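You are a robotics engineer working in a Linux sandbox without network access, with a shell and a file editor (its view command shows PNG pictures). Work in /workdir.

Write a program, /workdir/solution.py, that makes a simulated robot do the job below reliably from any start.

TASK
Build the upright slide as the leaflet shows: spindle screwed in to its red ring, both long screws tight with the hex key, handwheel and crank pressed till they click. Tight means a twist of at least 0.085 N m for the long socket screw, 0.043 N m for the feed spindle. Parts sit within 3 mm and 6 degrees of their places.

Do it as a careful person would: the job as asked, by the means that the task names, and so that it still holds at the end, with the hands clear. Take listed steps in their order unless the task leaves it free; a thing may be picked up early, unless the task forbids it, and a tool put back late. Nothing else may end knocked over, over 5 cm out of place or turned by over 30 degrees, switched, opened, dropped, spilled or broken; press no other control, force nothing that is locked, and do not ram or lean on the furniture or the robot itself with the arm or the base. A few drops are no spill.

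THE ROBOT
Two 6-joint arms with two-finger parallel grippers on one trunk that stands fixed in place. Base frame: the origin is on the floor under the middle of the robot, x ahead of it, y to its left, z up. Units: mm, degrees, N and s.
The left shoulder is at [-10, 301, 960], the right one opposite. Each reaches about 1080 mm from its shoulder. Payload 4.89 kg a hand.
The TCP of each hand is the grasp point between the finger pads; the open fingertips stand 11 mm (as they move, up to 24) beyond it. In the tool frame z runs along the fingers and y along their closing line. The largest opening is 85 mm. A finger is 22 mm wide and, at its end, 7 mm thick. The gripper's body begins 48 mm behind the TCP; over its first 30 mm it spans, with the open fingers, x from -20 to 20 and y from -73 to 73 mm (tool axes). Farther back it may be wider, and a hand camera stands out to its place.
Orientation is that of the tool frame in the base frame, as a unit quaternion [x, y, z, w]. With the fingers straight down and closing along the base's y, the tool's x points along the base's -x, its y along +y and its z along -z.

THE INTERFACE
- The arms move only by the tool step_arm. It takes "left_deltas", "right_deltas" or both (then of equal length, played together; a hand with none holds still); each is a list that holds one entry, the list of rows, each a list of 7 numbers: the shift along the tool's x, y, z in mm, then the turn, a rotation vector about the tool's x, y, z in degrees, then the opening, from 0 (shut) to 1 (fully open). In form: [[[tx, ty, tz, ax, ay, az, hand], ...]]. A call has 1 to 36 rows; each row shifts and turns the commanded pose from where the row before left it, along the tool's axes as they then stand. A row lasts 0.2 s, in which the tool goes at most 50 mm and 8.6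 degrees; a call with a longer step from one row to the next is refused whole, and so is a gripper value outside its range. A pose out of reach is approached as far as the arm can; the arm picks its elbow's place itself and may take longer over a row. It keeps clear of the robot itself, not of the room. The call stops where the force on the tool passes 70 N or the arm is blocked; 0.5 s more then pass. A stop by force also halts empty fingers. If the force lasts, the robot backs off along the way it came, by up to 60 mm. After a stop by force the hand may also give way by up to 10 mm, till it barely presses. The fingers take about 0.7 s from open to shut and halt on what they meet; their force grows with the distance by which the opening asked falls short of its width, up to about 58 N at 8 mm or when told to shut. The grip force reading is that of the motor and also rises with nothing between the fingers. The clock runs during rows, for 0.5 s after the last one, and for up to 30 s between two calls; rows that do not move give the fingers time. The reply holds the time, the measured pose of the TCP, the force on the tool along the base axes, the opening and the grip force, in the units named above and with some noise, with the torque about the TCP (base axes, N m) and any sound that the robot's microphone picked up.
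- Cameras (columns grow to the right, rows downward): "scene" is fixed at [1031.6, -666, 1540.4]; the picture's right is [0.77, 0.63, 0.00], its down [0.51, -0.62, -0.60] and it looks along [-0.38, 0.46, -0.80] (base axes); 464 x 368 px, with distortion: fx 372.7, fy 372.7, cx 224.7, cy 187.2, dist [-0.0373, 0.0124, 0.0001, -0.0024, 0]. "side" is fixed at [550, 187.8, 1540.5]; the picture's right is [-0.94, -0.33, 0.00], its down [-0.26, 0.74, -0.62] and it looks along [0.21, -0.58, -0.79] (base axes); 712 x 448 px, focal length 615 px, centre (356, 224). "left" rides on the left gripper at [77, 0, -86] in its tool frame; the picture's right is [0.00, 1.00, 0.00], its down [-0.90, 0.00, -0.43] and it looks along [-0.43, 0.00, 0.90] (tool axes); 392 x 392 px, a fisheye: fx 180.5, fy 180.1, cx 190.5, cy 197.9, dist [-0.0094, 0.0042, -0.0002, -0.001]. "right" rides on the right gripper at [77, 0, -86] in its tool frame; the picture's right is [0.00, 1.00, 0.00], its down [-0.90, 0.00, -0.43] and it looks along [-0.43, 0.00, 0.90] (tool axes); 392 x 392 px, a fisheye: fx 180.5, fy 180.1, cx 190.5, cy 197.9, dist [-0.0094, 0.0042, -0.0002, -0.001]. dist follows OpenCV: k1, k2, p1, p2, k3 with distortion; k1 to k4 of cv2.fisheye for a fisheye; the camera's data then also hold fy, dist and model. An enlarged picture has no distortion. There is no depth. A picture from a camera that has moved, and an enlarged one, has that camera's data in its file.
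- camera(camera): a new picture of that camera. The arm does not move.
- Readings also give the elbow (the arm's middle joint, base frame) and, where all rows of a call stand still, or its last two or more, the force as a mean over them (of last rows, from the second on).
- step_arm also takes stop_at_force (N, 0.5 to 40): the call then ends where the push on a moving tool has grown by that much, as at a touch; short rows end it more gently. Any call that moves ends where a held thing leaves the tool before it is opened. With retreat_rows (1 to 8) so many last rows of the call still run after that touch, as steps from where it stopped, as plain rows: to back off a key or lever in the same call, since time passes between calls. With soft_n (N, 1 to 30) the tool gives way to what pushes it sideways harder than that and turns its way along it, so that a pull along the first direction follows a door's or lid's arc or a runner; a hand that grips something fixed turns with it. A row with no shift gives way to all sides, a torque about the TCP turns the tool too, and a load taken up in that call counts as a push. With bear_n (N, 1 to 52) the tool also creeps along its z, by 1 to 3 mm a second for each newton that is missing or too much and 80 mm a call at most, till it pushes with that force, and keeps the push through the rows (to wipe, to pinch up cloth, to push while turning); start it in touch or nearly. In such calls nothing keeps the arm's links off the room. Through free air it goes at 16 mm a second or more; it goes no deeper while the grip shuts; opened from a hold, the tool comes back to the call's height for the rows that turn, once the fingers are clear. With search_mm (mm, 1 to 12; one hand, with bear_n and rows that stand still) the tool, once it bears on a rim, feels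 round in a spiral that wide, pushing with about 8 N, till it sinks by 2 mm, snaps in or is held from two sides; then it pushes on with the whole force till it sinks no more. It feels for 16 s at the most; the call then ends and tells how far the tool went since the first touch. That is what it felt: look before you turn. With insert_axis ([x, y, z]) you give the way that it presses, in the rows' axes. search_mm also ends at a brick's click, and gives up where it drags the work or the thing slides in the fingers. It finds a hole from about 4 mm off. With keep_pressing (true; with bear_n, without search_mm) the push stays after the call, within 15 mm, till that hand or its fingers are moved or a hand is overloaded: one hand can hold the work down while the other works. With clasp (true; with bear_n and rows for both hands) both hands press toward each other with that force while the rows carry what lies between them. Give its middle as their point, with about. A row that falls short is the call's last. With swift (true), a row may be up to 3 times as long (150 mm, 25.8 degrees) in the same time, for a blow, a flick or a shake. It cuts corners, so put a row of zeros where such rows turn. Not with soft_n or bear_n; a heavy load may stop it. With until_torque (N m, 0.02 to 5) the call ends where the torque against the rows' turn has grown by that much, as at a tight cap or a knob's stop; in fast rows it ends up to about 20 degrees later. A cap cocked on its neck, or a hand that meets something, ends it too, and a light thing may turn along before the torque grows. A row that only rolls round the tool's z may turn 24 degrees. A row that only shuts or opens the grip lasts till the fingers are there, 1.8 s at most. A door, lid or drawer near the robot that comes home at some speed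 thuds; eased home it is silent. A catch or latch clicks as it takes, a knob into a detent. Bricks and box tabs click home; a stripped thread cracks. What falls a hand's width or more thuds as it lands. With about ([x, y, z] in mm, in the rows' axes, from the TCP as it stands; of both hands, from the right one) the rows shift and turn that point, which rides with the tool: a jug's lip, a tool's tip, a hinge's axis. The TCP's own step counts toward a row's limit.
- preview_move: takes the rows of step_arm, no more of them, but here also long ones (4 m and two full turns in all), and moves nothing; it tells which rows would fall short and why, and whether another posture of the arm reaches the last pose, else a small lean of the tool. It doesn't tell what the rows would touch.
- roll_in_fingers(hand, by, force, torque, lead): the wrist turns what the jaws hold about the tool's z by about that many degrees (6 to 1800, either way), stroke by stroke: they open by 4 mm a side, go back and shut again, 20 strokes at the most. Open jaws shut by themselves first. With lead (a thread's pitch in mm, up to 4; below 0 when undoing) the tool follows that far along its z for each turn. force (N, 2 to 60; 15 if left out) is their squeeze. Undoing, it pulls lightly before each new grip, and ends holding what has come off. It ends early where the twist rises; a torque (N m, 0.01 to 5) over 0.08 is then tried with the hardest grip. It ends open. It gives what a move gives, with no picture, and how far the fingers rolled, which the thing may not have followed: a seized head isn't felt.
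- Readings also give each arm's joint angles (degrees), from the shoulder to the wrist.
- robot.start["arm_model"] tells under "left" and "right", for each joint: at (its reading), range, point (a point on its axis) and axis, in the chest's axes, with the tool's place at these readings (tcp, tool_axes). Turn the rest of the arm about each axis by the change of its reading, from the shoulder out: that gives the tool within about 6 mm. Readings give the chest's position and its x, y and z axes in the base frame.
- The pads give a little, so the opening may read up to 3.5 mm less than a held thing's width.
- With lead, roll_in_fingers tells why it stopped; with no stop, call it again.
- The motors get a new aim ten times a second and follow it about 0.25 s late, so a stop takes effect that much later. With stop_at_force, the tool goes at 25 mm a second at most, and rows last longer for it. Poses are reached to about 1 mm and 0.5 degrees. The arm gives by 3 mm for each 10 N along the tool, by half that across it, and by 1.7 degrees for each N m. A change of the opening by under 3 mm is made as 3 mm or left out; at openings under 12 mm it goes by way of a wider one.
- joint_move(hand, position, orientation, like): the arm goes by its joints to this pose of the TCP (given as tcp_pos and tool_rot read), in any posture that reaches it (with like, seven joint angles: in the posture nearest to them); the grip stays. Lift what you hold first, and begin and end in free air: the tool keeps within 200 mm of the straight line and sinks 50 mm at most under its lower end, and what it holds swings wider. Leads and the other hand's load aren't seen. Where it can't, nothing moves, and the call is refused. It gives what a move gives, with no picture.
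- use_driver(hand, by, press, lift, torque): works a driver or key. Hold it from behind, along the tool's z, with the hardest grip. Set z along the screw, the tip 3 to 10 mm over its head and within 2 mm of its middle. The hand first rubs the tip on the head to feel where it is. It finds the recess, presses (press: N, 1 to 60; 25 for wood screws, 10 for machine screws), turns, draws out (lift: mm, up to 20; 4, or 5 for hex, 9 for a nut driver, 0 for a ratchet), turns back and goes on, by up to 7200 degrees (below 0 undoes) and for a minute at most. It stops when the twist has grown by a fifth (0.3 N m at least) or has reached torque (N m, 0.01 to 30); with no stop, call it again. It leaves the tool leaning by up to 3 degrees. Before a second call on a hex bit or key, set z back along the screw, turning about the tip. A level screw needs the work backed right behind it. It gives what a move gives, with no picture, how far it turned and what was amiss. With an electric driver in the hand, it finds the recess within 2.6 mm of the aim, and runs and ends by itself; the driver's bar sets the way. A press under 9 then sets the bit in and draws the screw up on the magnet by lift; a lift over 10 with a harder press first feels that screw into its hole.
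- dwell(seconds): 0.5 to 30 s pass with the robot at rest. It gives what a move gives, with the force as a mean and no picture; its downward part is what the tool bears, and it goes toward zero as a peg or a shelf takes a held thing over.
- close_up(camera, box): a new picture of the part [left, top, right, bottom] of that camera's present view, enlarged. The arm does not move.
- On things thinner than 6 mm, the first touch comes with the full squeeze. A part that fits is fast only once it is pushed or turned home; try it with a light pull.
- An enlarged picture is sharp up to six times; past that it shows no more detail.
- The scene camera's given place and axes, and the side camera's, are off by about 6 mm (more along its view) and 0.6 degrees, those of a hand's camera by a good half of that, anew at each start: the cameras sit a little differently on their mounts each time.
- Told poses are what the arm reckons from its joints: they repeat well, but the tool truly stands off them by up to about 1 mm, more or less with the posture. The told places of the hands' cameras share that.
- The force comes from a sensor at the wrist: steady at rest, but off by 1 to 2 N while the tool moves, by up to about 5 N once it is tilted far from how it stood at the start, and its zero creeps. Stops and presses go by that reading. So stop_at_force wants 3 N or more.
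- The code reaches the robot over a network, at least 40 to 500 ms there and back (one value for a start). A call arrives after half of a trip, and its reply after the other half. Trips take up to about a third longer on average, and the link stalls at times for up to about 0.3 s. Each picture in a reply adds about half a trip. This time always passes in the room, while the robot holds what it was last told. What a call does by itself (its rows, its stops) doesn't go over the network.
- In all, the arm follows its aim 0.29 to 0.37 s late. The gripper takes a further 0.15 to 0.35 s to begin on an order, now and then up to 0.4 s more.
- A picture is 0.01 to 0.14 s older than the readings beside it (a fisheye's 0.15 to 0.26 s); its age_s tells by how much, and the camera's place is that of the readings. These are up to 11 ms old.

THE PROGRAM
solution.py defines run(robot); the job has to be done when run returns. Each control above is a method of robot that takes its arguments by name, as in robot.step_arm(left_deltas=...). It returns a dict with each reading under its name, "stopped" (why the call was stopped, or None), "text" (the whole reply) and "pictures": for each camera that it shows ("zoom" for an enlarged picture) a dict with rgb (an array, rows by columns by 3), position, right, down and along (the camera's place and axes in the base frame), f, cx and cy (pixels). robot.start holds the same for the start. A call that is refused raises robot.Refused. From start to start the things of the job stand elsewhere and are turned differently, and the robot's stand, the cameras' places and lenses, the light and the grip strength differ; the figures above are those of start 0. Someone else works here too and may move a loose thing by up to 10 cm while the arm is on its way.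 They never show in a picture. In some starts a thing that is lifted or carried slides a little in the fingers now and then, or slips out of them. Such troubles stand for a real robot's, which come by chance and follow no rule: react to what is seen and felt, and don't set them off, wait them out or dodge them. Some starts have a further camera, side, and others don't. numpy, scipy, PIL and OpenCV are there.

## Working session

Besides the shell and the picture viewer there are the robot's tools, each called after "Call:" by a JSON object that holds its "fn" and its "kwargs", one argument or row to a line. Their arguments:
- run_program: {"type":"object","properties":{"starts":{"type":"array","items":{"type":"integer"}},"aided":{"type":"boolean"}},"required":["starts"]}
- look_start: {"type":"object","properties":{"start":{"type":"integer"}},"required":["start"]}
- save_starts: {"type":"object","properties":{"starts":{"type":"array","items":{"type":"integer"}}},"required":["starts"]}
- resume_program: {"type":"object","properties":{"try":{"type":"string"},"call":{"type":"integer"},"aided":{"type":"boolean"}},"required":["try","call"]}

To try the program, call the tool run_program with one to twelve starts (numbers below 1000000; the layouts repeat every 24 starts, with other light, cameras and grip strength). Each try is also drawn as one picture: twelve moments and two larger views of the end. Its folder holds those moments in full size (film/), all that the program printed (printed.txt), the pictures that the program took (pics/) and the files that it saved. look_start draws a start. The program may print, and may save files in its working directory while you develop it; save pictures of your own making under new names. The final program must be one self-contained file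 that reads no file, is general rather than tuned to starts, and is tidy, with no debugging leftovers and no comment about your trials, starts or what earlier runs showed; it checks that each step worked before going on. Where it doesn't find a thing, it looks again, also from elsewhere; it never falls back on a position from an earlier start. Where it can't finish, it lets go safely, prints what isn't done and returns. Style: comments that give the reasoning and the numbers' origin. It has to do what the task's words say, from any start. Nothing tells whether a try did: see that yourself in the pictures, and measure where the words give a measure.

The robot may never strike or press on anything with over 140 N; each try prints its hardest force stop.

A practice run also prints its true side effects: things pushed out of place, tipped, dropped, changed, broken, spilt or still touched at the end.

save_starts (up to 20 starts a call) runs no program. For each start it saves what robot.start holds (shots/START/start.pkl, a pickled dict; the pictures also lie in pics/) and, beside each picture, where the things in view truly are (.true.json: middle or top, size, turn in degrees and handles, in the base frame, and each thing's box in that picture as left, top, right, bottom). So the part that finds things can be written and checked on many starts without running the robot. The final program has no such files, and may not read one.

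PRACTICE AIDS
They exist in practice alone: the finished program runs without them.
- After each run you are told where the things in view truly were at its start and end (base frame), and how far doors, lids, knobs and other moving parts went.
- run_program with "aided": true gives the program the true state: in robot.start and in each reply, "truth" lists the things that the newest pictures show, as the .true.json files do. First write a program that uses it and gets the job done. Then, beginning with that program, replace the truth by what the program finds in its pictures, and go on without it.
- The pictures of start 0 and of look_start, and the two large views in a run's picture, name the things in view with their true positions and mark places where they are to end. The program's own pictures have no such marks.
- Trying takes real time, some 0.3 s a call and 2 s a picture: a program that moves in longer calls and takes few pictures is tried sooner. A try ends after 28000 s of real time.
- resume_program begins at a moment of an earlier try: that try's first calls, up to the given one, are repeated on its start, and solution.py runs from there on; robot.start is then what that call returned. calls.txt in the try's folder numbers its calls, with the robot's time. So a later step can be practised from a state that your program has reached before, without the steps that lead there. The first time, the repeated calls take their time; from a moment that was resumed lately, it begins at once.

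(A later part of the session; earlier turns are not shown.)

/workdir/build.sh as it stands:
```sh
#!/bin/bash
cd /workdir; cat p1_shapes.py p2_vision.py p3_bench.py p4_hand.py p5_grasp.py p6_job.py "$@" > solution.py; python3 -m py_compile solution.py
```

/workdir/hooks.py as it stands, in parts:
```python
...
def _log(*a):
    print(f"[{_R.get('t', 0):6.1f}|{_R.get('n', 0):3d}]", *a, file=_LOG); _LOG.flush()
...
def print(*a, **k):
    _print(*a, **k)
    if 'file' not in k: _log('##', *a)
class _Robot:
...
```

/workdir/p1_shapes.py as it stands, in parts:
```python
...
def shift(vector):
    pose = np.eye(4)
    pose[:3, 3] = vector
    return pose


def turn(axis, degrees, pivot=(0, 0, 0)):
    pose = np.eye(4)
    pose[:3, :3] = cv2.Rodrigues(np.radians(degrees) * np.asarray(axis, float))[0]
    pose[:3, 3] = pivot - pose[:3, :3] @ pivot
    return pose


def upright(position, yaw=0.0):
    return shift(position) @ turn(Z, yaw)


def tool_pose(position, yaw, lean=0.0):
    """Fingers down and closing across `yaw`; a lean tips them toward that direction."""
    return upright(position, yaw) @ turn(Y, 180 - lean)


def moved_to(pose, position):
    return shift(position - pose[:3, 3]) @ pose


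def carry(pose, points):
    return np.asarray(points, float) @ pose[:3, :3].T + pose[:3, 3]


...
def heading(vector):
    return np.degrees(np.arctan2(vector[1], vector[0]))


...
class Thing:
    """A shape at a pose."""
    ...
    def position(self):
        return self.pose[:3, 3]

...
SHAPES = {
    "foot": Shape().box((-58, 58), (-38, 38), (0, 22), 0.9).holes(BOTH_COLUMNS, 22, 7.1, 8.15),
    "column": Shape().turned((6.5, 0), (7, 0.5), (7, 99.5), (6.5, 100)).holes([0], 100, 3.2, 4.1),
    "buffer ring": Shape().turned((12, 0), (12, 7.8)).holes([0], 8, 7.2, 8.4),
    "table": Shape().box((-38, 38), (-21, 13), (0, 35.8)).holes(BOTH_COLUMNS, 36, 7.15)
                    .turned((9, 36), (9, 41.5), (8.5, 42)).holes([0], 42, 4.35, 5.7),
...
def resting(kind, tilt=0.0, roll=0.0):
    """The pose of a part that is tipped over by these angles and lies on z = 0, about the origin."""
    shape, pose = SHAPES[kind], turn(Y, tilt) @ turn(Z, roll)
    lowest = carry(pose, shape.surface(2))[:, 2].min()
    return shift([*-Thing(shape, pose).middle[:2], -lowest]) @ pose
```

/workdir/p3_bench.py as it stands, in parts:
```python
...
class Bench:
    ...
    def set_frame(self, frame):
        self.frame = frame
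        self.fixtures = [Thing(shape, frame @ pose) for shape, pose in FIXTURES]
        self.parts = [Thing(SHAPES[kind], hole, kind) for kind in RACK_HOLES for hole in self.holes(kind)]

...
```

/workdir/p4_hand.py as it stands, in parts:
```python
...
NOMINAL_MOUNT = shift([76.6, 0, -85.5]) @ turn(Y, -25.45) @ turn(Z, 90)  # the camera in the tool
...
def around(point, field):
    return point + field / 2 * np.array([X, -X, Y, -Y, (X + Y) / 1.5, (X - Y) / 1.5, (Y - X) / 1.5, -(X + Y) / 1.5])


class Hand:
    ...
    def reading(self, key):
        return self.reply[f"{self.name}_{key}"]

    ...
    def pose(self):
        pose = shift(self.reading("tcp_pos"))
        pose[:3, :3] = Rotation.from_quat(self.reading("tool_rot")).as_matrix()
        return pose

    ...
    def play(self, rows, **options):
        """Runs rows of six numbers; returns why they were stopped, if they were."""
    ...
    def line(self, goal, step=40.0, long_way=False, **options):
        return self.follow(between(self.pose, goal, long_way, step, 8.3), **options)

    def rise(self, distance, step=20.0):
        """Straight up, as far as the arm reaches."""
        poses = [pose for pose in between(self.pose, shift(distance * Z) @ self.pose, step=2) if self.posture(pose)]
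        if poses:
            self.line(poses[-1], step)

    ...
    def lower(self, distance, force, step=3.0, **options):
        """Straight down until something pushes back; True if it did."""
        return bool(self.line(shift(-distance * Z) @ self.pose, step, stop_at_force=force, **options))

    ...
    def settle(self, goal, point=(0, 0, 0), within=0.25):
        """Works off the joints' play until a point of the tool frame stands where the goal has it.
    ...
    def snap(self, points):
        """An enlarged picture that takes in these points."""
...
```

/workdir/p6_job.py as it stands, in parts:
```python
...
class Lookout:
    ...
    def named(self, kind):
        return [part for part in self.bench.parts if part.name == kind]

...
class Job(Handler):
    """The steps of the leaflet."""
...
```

```bash
cd /workdir; cat > r025.py <<'E'

def restore(raw):
    robot = _Robot(raw); _R['hand'] = 'right'
    lens = {'f': 180.5, 'cx': 190.5, 'cy': 197.9, 'fy': 180.1, 'dist': [-0.0094, 0.0042, -0.0002, -0.001], 'model': 'fisheye', 'rgb': np.zeros((392, 392, 3))}
    robot.start = dict(raw.start, arm_model={'left': {'point': [[60, 420, 0]]}, 'right': {'point': [[60, -420, 0]]}}, pictures={'left': lens, 'right': lens})
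    job = Job(robot); b = job.bench; b.set_frame(upright([684.5, -189.6, 739.44])); b.unsurveyed = False
    hand = job.hand = job.hands[1]; hand.mount = NOMINAL_MOUNT @ shift([0.75, -1.28, -8.18]) @ turn([-0.28, -0.13, -0.01], 1)
    F = upright([834.37, -300.24, 739.44], -122.5); key = job.named('key')[0]; b.parts = [key]
    for kind, x, z in (('foot', 0, 0), ('column', -24, 12), ('column', 24, 12), ('buffer ring', -24, 22), ('buffer ring', 24, 22), ('table', 0, 30), ('spindle', 0, 61), ('thrust ring', 0, 104.5), ('head plate', 0, 108), ('screw', -24, 12), ('screw', 24, 12)):
        t = Thing(SHAPES[kind], F @ shift([x, 0, z]), kind); b.parts.append(t); job.built.append(t)
    for kind, p, yaw in (('handwheel', [709, -440], 87), ('collar', [652, -507], 0), ('crank', [612, -183], -33)):
        b.parts.append(Thing(SHAPES[kind], upright([*p, 739.44], yaw) @ resting(kind, 90 * (kind == 'crank')), kind))
    hand.held, hand.opening = key, 0
    hand.hold = shift([0.52, 0, 101.96]) @ turn(Y, 180) @ turn(Z, 90); key.pose = hand.pose @ hand.hold
    return job
E
cat > x1.py <<'E'

def run(raw):
    try: exp(restore(raw))
    except Exception: _log(_tb.format_exc())
def exp(job):
    hand = job.hand; key = hand.held; head = np.array([847.33, -280.45, 875.44])
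    def note(what, pic=False):
        s = ''
        if pic:
            hand.snap(around(key.position, 40))
            s = [(t['centre'], t['yaw'], t['tilt']) for t in _R.get('truth', []) if t['name'] in ('long socket screw', 'slide foot', 'blue hex key')]
        _log('>>', what, 'tip', key.position - head, 'j7', hand.reading('joint angles')[-1], 'lean', hand.pose[:2, 2] * 57.3, 'F', hand.reading('ft_force'), 'T', hand.reading('torque'), s)
    def roll(deg, step=24, about=None, **k):
        n = int(np.ceil(abs(deg) / step))
        if about is not None: k['about'] = [float(v) for v in about]
        return hand.play([[0, 0, 0, 0, 0, deg / n]] * n, **k)
    note('start', True)
    j7 = hand.reading('joint angles')[-1]; roll(10); d = hand.reading('joint angles')[-1] - j7; sg = np.sign(d); _log('sign', d)
    roll(-150 - sg * hand.reading('joint angles')[-1]); note('rolled')
    goal = moved_to(tool_pose((0, 0, 0), heading(-hand.pose[:3, 0])), np.zeros(3)); goal = shift(head + 3 * Z - carry(goal, hand.hold[:3, 3])) @ goal
    hand.settle(goal, hand.hold[:3, 3], within=0.4); note('settled', True)
    hand.lower(10, force=4, step=1); note('lowered', True)
    for i in range(7):
        if key.position[2] - head[2] < -2.5: break
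        roll(12, step=4, bear_n=6, soft_n=1.5); note('feeling')
    note('seated?', True)
    roll(-150 - sg * hand.reading('joint angles')[-1] + 0) if key.position[2] - head[2] < -2.5 else None
    seat = hand.pose; note('back', True)
    for stroke in range(10):
        opts = [dict(bear_n=6), dict(bear_n=6, soft_n=2), dict(), dict(bear_n=6, about=hand.hold[:3, 3])][stroke % 4]
        st = roll(300, until_torque=0.1, **opts); note(f'stroke {opts} {st}', True)
        if st: break
        hand.play([[0, 0, -4, 0, 0, 0]] * 2 + [[0] * 6]); note('lifted')
        roll(-300); note('back')
        hand.settle(moved_to(seat, seat[:3, 3] * [1, 1, 0] + hand.pose[2, 3] * Z - 2 * Z), within=0.5)
        hand.lower(10, force=4, step=1, soft_n=1.5); note('lowered', True)
    for i in range(3):
        st = roll(12, step=2, until_torque=0.15, bear_n=6); note(f'final {st}', True)
        if st: break
E
./build.sh hooks.py r025.py x1.py; python3 - <<'E'
from dv import *
h=shift([0.52, 0, 101.96]) @ turn(Y, 180) @ turn(Z, 90); print(h, heading(-h[:3,0]))
E
```

```text
[[ -0.     1.     0.     0.52]
 [  1.     0.     0.     0.  ]
 [ -0.     0.    -1.   101.96]
 [  0.     0.     0.     1.  ]] -90.0
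```

Call:
{"fn": "resume_program", "kwargs": {
  "try": "025_start0",
  "call": 334,
  "aided": true
}}

```text
start 0: the program ran to its end; ended at 854 s after 63 calls; force stops 0; side effects: slide key is still touched; picture: runs/026_start0/film.png
truly, at the start (base frame, mm): slide foot middle [836.0, -300.0, 751.0], turned 58.0 degrees; guide column middle [685.0, -190.0, 794.0], turned -90.0 degrees; red buffer ring middle [665.0, -272.0, 744.0], turned 32.0 degrees; guide column middle [730.0, -190.0, 794.0], turned -90.0 degrees; red buffer ring middle [836.0, -531.0, 744.0], turned -68.0 degrees; slide table middle [633.0, -77.0, 761.0], turned -90.0 degrees; thrust ring middle [671.0, -317.0, 743.0], turned 68.0 degrees; head plate middle [703.0, -364.0, 748.0], turned -175.0 degrees; graduated collar middle [652.0, -508.0, 746.0], turned -6.0 degrees; long socket screw middle [684.0, -122.0, 806.0], turned -90.0 degrees; long socket screw middle [720.0, -122.0, 806.0], turned -90.0 degrees; feed spindle middle [775.0, -190.0, 786.0], turned -90.0 degrees; slide handwheel middle [710.0, -440.0, 748.0], turned 87.0 degrees; crank handle middle [613.0, -183.0, 746.0], turned 57.0 degrees; stepped shaft middle [680.0, -10.0, 774.0], turned -90.0 degrees; short shaft middle [715.0, -10.0, 767.0], turned -90.0 degrees
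truly, at the end (base frame, mm): slide foot middle [835.0, -301.0, 751.0], turned 58.0 degrees; guide column middle [848.0, -281.0, 802.0], turned -108.0 degrees; red buffer ring middle [822.0, -321.0, 766.0], turned -3.0 degrees; guide column middle [822.0, -321.0, 802.0], turned -93.0 degrees; red buffer ring middle [848.0, -281.0, 766.0], turned -51.0 degrees; slide table middle [832.0, -299.0, 791.0], turned -122.0 degrees; thrust ring middle [835.0, -301.0, 848.0], turned 171.0 degrees; head plate middle [835.0, -301.0, 856.0], turned -123.0 degrees; graduated collar middle [652.0, -508.0, 746.0], turned -6.0 degrees; long socket screw middle [848.0, -281.0, 808.0], turned 28.0 degrees; long socket screw middle [822.0, -321.0, 814.0], turned -90.0 degrees; feed spindle middle [835.0, -301.0, 844.0], turned -166.0 degrees; slide handwheel middle [710.0, -440.0, 748.0], turned 87.0 degrees; crank handle middle [613.0, -183.0, 746.0], turned 57.0 degrees; blue hex key middle [848.0, -281.0, 919.0], turned 173.0 degrees; leaflet middle [1089.0, -281.0, 873.0], turned -89.0 degrees
```

```bash
cd /workdir; grep -v "step_arm" runs/026_start0/log.txt | cut -c1-400
```

```text
[   0.0|  1] >> start tip [ 0.25 -0.25  9.3 ] j7 0.4 lean [0.11 0.  ] F [0.6, 0.1, 0.1] T [-0.03, 0.08, 0.02] [([835.0, -301.0, 751.0], 58.0, 0), ([848.0, -281.0, 814.0], -92.0, 0), ([822.0, -321.0, 814.0], -90.0, 0), ([848.0, -281.0, 938.0], -90.0, 0)]
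[ 754.2|  2] sign 10.1
[ 756.3|  3] >> rolled tip [ 1.51 -0.51  9.7 ] j7 -149.7 lean [ 0.22 -0.06] F [1.2, 0.0, 0.1] T [-0.01, 0.19, 0.01] 
[ 758.1|  4]   settle [-1.51  0.51 -6.7 ] 0.23 [-0.01 -0.18 -0.3 ] 0.25
[ 758.1|  5] >> settled tip [0.01 0.18 3.3 ] j7 -149.6 lean [ 0.22 -0.06] F [0.4, 0.4, 0.6] T [-0.06, 0.07, 0.03] [([835.0, -301.0, 751.0], 58.0, 0), ([848.0, -281.0, 814.0], -92.0, 0), ([822.0, -321.0, 814.0], -90.0, 0), ([847.0, -281.0, 932.0], 60.0, 1)]
[ 761.3|  7] >> lowered tip [ 0.61  0.28 -4.1 ] j7 -149.5 lean [ 0.22 -0.06] F [1.1, 0.5, 0.6] T [-0.1, 0.05, 0.01] [([835.0, -301.0, 751.0], 58.0, 0), ([848.0, -281.0, 814.0], -92.0, 0), ([822.0, -321.0, 814.0], -90.0, 0), ([847.0, -280.0, 925.0], 60.0, 1)]
[ 761.3|  8] >> seated? tip [ 0.61  0.28 -4.1 ] j7 -149.5 lean [ 0.22 -0.06] F [1.1, 0.5, 0.6] T [-0.1, 0.05, 0.01] [([835.0, -301.0, 751.0], 58.0, 0), ([848.0, -281.0, 814.0], -92.0, 0), ([822.0, -321.0, 814.0], -90.0, 0), ([847.0, -280.0, 925.0], 60.0, 1)]
[ 762.5| 10] >> back tip [ 0.62  0.39 -4.09] j7 -150.5 lean [0.5  0.11] F [1.6, 0.7, 0.0] T [0.03, -0.01, 0.02] [([835.0, -301.0, 751.0], 58.0, 0), ([848.0, -281.0, 814.0], -92.0, 0), ([822.0, -321.0, 814.0], -90.0, 0), ([847.0, -280.0, 925.0], 61.0, 1)]
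[ 766.3| 12] >> stroke {'bear_n': 6} None tip [ 0.37  0.39 -4.89] j7 149.8 lean [ 0.42 -0.24] F [0.6, -0.5, 5.9] T [-0.05, 0.0, 0.01] [([835.0, -301.0, 751.0], 58.0, 0), ([848.0, -281.0, 813.0], -26.0, 0), ([822.0, -321.0, 814.0], -90.0, 0), ([847.0, -280.0, 924.0], 121.0, 1)]
[ 767.9| 13] >> lifted tip [ 0.52  0.53 -0.8 ] j7 149.8 lean [ 0.28 -0.16] F [0.6, 0.2, -0.1] T [-0.05, 0.08, 0.0] 
[ 771.2| 14] >> back tip [ 0.72  0.19 -0.5 ] j7 -150.3 lean [ 0.22 -0.06] F [0.0, 0.2, -0.7] T [-0.05, -0.02, 0.02] 
[ 774.7| 16]   settle [-0.6 -0.1 -2. ] 0.34 [ 1.2 -0.5 -1.2] 0.48 [-0.2  0.1  1.3] 0.28
[ 776.5| 18] >> lowered tip [ 1.36  0.14 -4.89] j7 -150.9 lean [0.64 0.19] F [0.8, -0.1, 0.8] T [0.05, 0.1, 0.01] [([835.0, -301.0, 751.0], 58.0, 0), ([848.0, -281.0, 813.0], -26.0, 0), ([822.0, -321.0, 814.0], -90.0, 0), ([847.0, -280.0, 924.0], 61.0, 1)]
[ 781.2| 20] >> stroke {'bear_n': 6, 'soft_n': 2} None tip [ 0.41  0.63 -5.7 ] j7 149.3 lean [0.22 0.06] F [-0.1, 0.7, 5.2] T [-0.08, 0.13, 0.04] [([835.0, -301.0, 751.0], 58.0, 0), ([848.0, -281.0, 812.0], 37.0, 0), ([822.0, -321.0, 814.0], -90.0, 0), ([847.0, -280.0, 923.0], 121.0, 1)]
[ 782.7| 21] >> lifted tip [ 0.47  0.18 -1.  ] j7 149.2 lean [ 0.14 -0.08] F [0.1, 0.1, -1.3] T [-0.03, 0.03, 0.01] 
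[ 786.1| 22] >> back tip [ 0.18  0.34 -1.1 ] j7 -150.7 lean [0.2 0.3] F [0.6, 0.7, -1.0] T [-0.1, 0.09, 0.01] 
[ 789.5| 24]   settle [-0.1  0.4 -2. ] 0.38 [-0.6 -0.3  0. ] 0.42 [-0.1  0.4 -0.5] 0.27
[ 791.5| 26] >> lowered tip [ 0.96  0.33 -5.58] j7 -150.7 lean [0.86 0.13] F [1.0, 0.8, 0.8] T [-0.07, 0.06, 0.03] [([835.0, -301.0, 751.0], 58.0, 0), ([848.0, -281.0, 812.0], 37.0, 0), ([822.0, -321.0, 814.0], -90.0, 0), ([847.0, -280.0, 923.0], 61.0, 1)]
[ 795.0| 28] >> stroke {} None tip [ 0.49  0.5  -6.49] j7 149.0 lean [0.55 0.16] F [0.9, -0.7, -3.2] T [-0.07, 0.17, 0.02] [([835.0, -301.0, 751.0], 58.0, 0), ([848.0, -281.0, 811.0], 97.0, 0), ([822.0, -321.0, 814.0], -90.0, 0), ([847.0, -281.0, 923.0], 121.0, 1)]
[ 796.5| 29] >> lifted tip [0.8  0.79 2.31] j7 149.5 lean [0.55 0.15] F [0.7, -0.5, -0.6] T [0.05, 0.08, 0.0] 
[ 799.8| 30] >> back tip [1.21 0.58 1.82] j7 -150.4 lean [0.78 0.27] F [0.9, 0.2, -0.9] T [-0.04, 0.11, 0.01] 
[ 801.5| 31]   settle [-0.1  0.1 -2. ] 0.34 [-0.1 -0.1 -0.2] 0.41
[ 804.3| 33] >> lowered tip [ 0.91  0.48 -6.58] j7 -150.9 lean [0.78 0.27] F [0.5, 0.2, 0.8] T [-0.06, 0.07, 0.02] [([835.0, -301.0, 751.0], 58.0, 0), ([848.0, -281.0, 811.0], 97.0, 0), ([822.0, -321.0, 814.0], -90.0, 0), ([847.0, -280.0, 923.0], 61.0, 1)]
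[ 808.1| 35] >> stroke {'bear_n': 6, 'about': array([  0.52,   0.  , 101.96])} None tip [ 0.59  0.55 -7.59] j7 149.3 lean [0.66 0.18] F [-0.5, -0.5, 3.6] T [-0.08, 0.2, 0.02] [([835.0, -301.0, 751.0], 58.0, 0), ([848.0, -280.0, 810.0], 157.0, 0), ([822.0, -321.0, 814.0], -90.0, 0), ([847.0, -281.0, 922.0], 121.0, 1)]
[ 809.6| 36] >> lifted tip [ 0.5   0.64 -2.49] j7 149.4 lean [0.66 0.18] F [0.5, -0.1, -0.6] T [-0.01, 0.07, 0.0] 
[ 813.0| 37] >> back tip [ 0.96 -0.01 -2.09] j7 -150.8 lean [0.75 0.16] F [0.9, -0.1, -0.1] T [-0.01, 0.11, 0.01] 
[ 819.9| 41]   settle [ 0.1  0.5 -2. ] 0.36 [ 0.1  0.5 -0.1] 0.34 [-0.1 -0.6 -0.2] 0.34 [0.  0.5 0.5] 0.34 [-0.2 -0.6  0.2] 0.28
[ 822.0| 43] >> lowered tip [ 0.76  0.38 -7.39] j7 -150.7 lean [0.75 0.16] F [0.5, -0.6, 0.2] T [-0.06, 0.05, 0.03] [([835.0, -301.0, 751.0], 58.0, 0), ([848.0, -281.0, 810.0], 156.0, 0), ([822.0, -321.0, 814.0], -90.0, 0), ([847.0, -280.0, 922.0], 61.0, 1)]
[ 825.8| 45] >> stroke {'bear_n': 6} None tip [ 0.76  0.56 -8.39] j7 149.3 lean [ 0.75 -0.15] F [-0.7, 0.0, 6.1] T [-0.13, 0.18, 0.02] [([835.0, -301.0, 751.0], 58.0, 0), ([848.0, -281.0, 809.0], -143.0, 0), ([822.0, -321.0, 814.0], -90.0, 0), ([847.0, -280.0, 921.0], 121.0, 1)]
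[ 827.3| 46] >> lifted tip [ 1.34  1.06 -3.28] j7 149.4 lean [0.91 0.13] F [0.4, 0.2, -0.4] T [-0.04, 0.04, -0.01] 
[ 830.6| 47] >> back tip [ 1.16  0.48 -3.69] j7 -150.4 lean [0.75 0.16] F [0.4, 0.1, -0.8] T [-0.05, 0.05, 0.02] 
[ 832.3| 48]   settle [-0.1  0.  -2. ] 0.28 [ 0.2 -0.3 -0.7] 0.44
[ 834.5| 50] >> lowered tip [ 1.26  0.54 -8.08] j7 -150.8 lean [0.86 0.13] F [-0.2, 0.3, 0.0] T [-0.1, 0.02, 0.01] [([835.0, -301.0, 751.0], 58.0, 0), ([848.0, -281.0, 809.0], -143.0, 0), ([822.0, -321.0, 814.0], -90.0, 0), ([847.0, -280.0, 921.0], 61.0, 1)]
[ 838.8| 52] >> stroke {'bear_n': 6, 'soft_n': 2} None tip [ 0.66  0.79 -9.2 ] j7 148.9 lean [ 0.36 -0.02] F [-0.7, -0.9, 6.3] T [-0.08, 0.1, 0.02] [([835.0, -301.0, 751.0], 58.0, 0), ([848.0, -281.0, 809.0], -83.0, 0), ([822.0, -321.0, 814.0], -90.0, 0), ([847.0, -280.0, 920.0], 121.0, 1)]
[ 840.2| 53] >> lifted tip [ 0.86  0.39 -3.7 ] j7 149.0 lean [ 0.36 -0.02] F [0.3, 0.0, -0.6] T [-0.02, 0.03, -0.01] 
[ 843.6| 54] >> back tip [ 0.97  0.14 -3.49] j7 -150.6 lean [0.64 0.19] F [0.5, -0.3, -0.4] T [0.01, 0.05, 0.01] 
[ 845.4| 55]   settle [-0.1  0.4 -2. ] 0.20 [0.1 0.1 0.7] 0.16
[ 847.4| 57] >> lowered tip [ 0.81  0.34 -8.99] j7 -150.6 lean [0.61 0.08] F [0.7, 0.6, 1.2] T [-0.19, 0.01, 0.04] [([835.0, -301.0, 751.0], 58.0, 0), ([848.0, -281.0, 809.0], -83.0, 0), ([822.0, -321.0, 814.0], -90.0, 0), ([847.0, -280.0, 920.0], 61.0, 1)]
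[ 850.5| 59] >> stroke {} stopped in row 12 (right hand): the torque grew by the amount asked; the commanded pose is now the measured one tip [ 0.36  0.2  -9.5 ] j7 84.1 lean [ 0.59 -0.37] F [0.9, 0.7, -0.1] T [-0.15, 0.11, -0.17] [([835.0, -301.0, 751.0], 58.0, 0), ([848.0, -281.0, 808.0], 30.0, 0), ([822.0, -321.0, 814.0], -90.0, 0), ([847.0, -280.0, 919.0], -173.0, 1)]
[ 852.5| 61] >> final None tip [ 0.57  0.36 -9.9 ] j7 94.6 lean [ 0.32 -0.17] F [-0.2, -0.6, 5.8] T [-0.04, 0.12, 0.04] [([835.0, -301.0, 751.0], 58.0, 0), ([848.0, -281.0, 808.0], 30.0, 0), ([822.0, -321.0, 814.0], -90.0, 0), ([848.0, -281.0, 919.0], 176.0, 1)]
[ 853.9| 63] >> final stopped in row 4 (right hand): the torque grew by the amount asked; the commanded pose is now the measured one tip [ 0.44  0.41 -9.9 ] j7 97.6 lean [ 0.23 -0.26] F [0.9, 0.4, 0.1] T [-0.13, 0.1, 0.01] [([835.0, -301.0, 751.0], 58.0, 0), ([848.0, -281.0, 808.0], 28.0, 0), ([822.0, -321.0, 814.0], -90.0, 0), ([848.0, -281.0, 919.0], 173.0, 1)]
```

```bash
cd /workdir; cat > x2.py <<'E'

def run(raw):
    try: exp(restore(raw))
    except Exception: _log(_tb.format_exc())
def exp(job):
    hand = job.hand; key = hand.held; head = np.array([847.33, -280.45, 875.44]) + [0.6, 0.4, 0]
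    S = {}
    def note(what, pic=False):
        s = ''
        if pic:
            hand.snap(around(key.position, 40)); T = _R.get('truth', [])
            s = [(t['centre'], t['yaw'], t['tilt']) for t in T if t['name'] == 'slide foot' or t['name'] in ('long socket screw', 'blue hex key') and t['centre'][1] > -300]
            if len(s) == 3: S['rel'] = (s[2][1] - s[1][1] - 28 + 30) % 60 - 30; s = (s[0][:2], s[1][0][2], s[1][1], 'rel', S['rel'])
        _log('>>', what, 'tip', key.position - head, 'j7', hand.reading('joint angles')[-1], 'F', hand.reading('ft_force'), 'T', hand.reading('torque'), s)
    def roll(deg, step=24, rest=0, **k):
        n = int(np.ceil(abs(deg) / step))
        return hand.play([[0, 0, 0, 0, 0, deg / n]] * n + [[0] * 6] * rest, **k)
    j7 = lambda: hand.reading('joint angles')[-1]
    def over(off, h=3):
        goal = tool_pose((0, 0, 0), heading(-hand.pose[:3, 0])); goal = shift(head + off + h * Z - carry(goal, hand.hold[:3, 3])) @ goal
        hand.settle(goal, hand.hold[:3, 3], within=0.45)
    roll(-150 - j7()); note('start', True)
    for rel, off, sense in ((30, (0, 0, 0), 1), (15, (0, 0, 0), 1), (-15, (0, 0, 0), 1), (25, (0.8, 0, 0), 1), (25, (0, -1.4, 0), 1), (25, (-1.4, 1.4, 0), 1), (-25, (1.2, 0, 0), -1)):
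        d = (S['rel'] - rel) % 60; d -= 60 * np.round((j7() + d + 100) / 60)
        if abs(d) > 1: roll(d)
        over(np.array(off)); note(f'--- try {rel} {off}', True)
        hand.lower(10, force=4, step=1, soft_n=1.5); note('lowered', True)
        for i in range(5):
            if key.position[2] - head[2] < -2.5: break
            roll(20 * sense, step=5, bear_n=7, soft_n=1.5); note('feeling', True)
        hand.rise(3 - (key.position[2] - head[2]), step=4); note('up', True)
    # drive
    d = S['rel'] % 60; d -= 60 * np.round((j7() + d + 135) / 60); roll(d); over(np.zeros(3)); hand.lower(10, force=4, step=1, soft_n=1.5); note('lowered', True)
    for stroke in range(10):
        seat = hand.pose
        st = roll(300, step=24 if stroke < 5 else 9, until_torque=0.06, bear_n=6, soft_n=2); note(f'stroke {st}', True)
        if st: break
        hand.play([[0, 0, -5, 0, 0, 0]] * 2 + [[0] * 6] + [[0, 0, 0, 0, 0, -300 / 13]] * 13); note('back')
        hand.line(shift(-4 * Z) @ seat, 1.5, stop_at_force=4, soft_n=1.5); note('lowered')
    if j7() > 100:
        hand.play([[0, 0, -5, 0, 0, 0]] * 2 + [[0] * 6] + [[0, 0, 0, 0, 0, -20]] * 9); hand.lower(13, force=4, step=1.5, soft_n=1.5)
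    for i in range(26):
        roll(2 if i < 14 else 4, step=2, rest=3); note('twist', True)
        if abs(hand.reading('torque')[2]) > 0.9: break
E
./build.sh hooks.py r025.py x2.py
```

```text
(no output)
```

Call:
{"fn": "resume_program", "kwargs": {
  "try": "025_start0",
  "call": 334,
  "aided": true
}}

```text
start 0: the program ran to its end; ended at 990 s after 202 calls; force stops 0; side effects: slide key is still touched; picture: runs/027_start0/film.png
truly, at the start (base frame, mm): slide foot middle [836.0, -300.0, 751.0], turned 58.0 degrees; guide column middle [685.0, -190.0, 794.0], turned -90.0 degrees; red buffer ring middle [665.0, -272.0, 744.0], turned 32.0 degrees; guide column middle [730.0, -190.0, 794.0], turned -90.0 degrees; red buffer ring middle [836.0, -531.0, 744.0], turned -68.0 degrees; slide table middle [633.0, -77.0, 761.0], turned -90.0 degrees; thrust ring middle [671.0, -317.0, 743.0], turned 68.0 degrees; head plate middle [703.0, -364.0, 748.0], turned -175.0 degrees; graduated collar middle [652.0, -508.0, 746.0], turned -6.0 degrees; long socket screw middle [684.0, -122.0, 806.0], turned -90.0 degrees; long socket screw middle [720.0, -122.0, 806.0], turned -90.0 degrees; feed spindle middle [775.0, -190.0, 786.0], turned -90.0 degrees; slide handwheel middle [710.0, -440.0, 748.0], turned 87.0 degrees; crank handle middle [613.0, -183.0, 746.0], turned 57.0 degrees; stepped shaft middle [680.0, -10.0, 774.0], turned -90.0 degrees; short shaft middle [715.0, -10.0, 767.0], turned -90.0 degrees
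truly, at the end (base frame, mm): slide foot middle [836.0, -300.0, 751.0], turned 56.0 degrees; guide column middle [849.0, -281.0, 802.0], turned -109.0 degrees; guide column middle [822.0, -321.0, 802.0], turned -94.0 degrees; slide table middle [832.0, -299.0, 791.0], turned -124.0 degrees; head plate middle [835.0, -301.0, 856.0], turned -124.0 degrees; graduated collar middle [652.0, -508.0, 746.0], turned -6.0 degrees; long socket screw middle [849.0, -281.0, 808.0], turned -20.0 degrees; long socket screw middle [822.0, -320.0, 814.0], turned -92.0 degrees; feed spindle middle [835.0, -301.0, 844.0], turned -168.0 degrees; slide handwheel middle [710.0, -440.0, 748.0], turned 87.0 degrees; crank handle middle [613.0, -183.0, 746.0], turned 57.0 degrees; blue hex key middle [849.0, -281.0, 919.0], turned -119.0 degrees; leaflet middle [1089.0, -281.0, 873.0], turned -89.0 degrees; cover screw middle [820.0, -10.0, 761.0], turned -90.0 degrees; cover screw middle [785.0, -10.0, 761.0], turned -90.0 degrees; black shaft middle [750.0, -10.0, 777.0], turned -90.0 degrees
```

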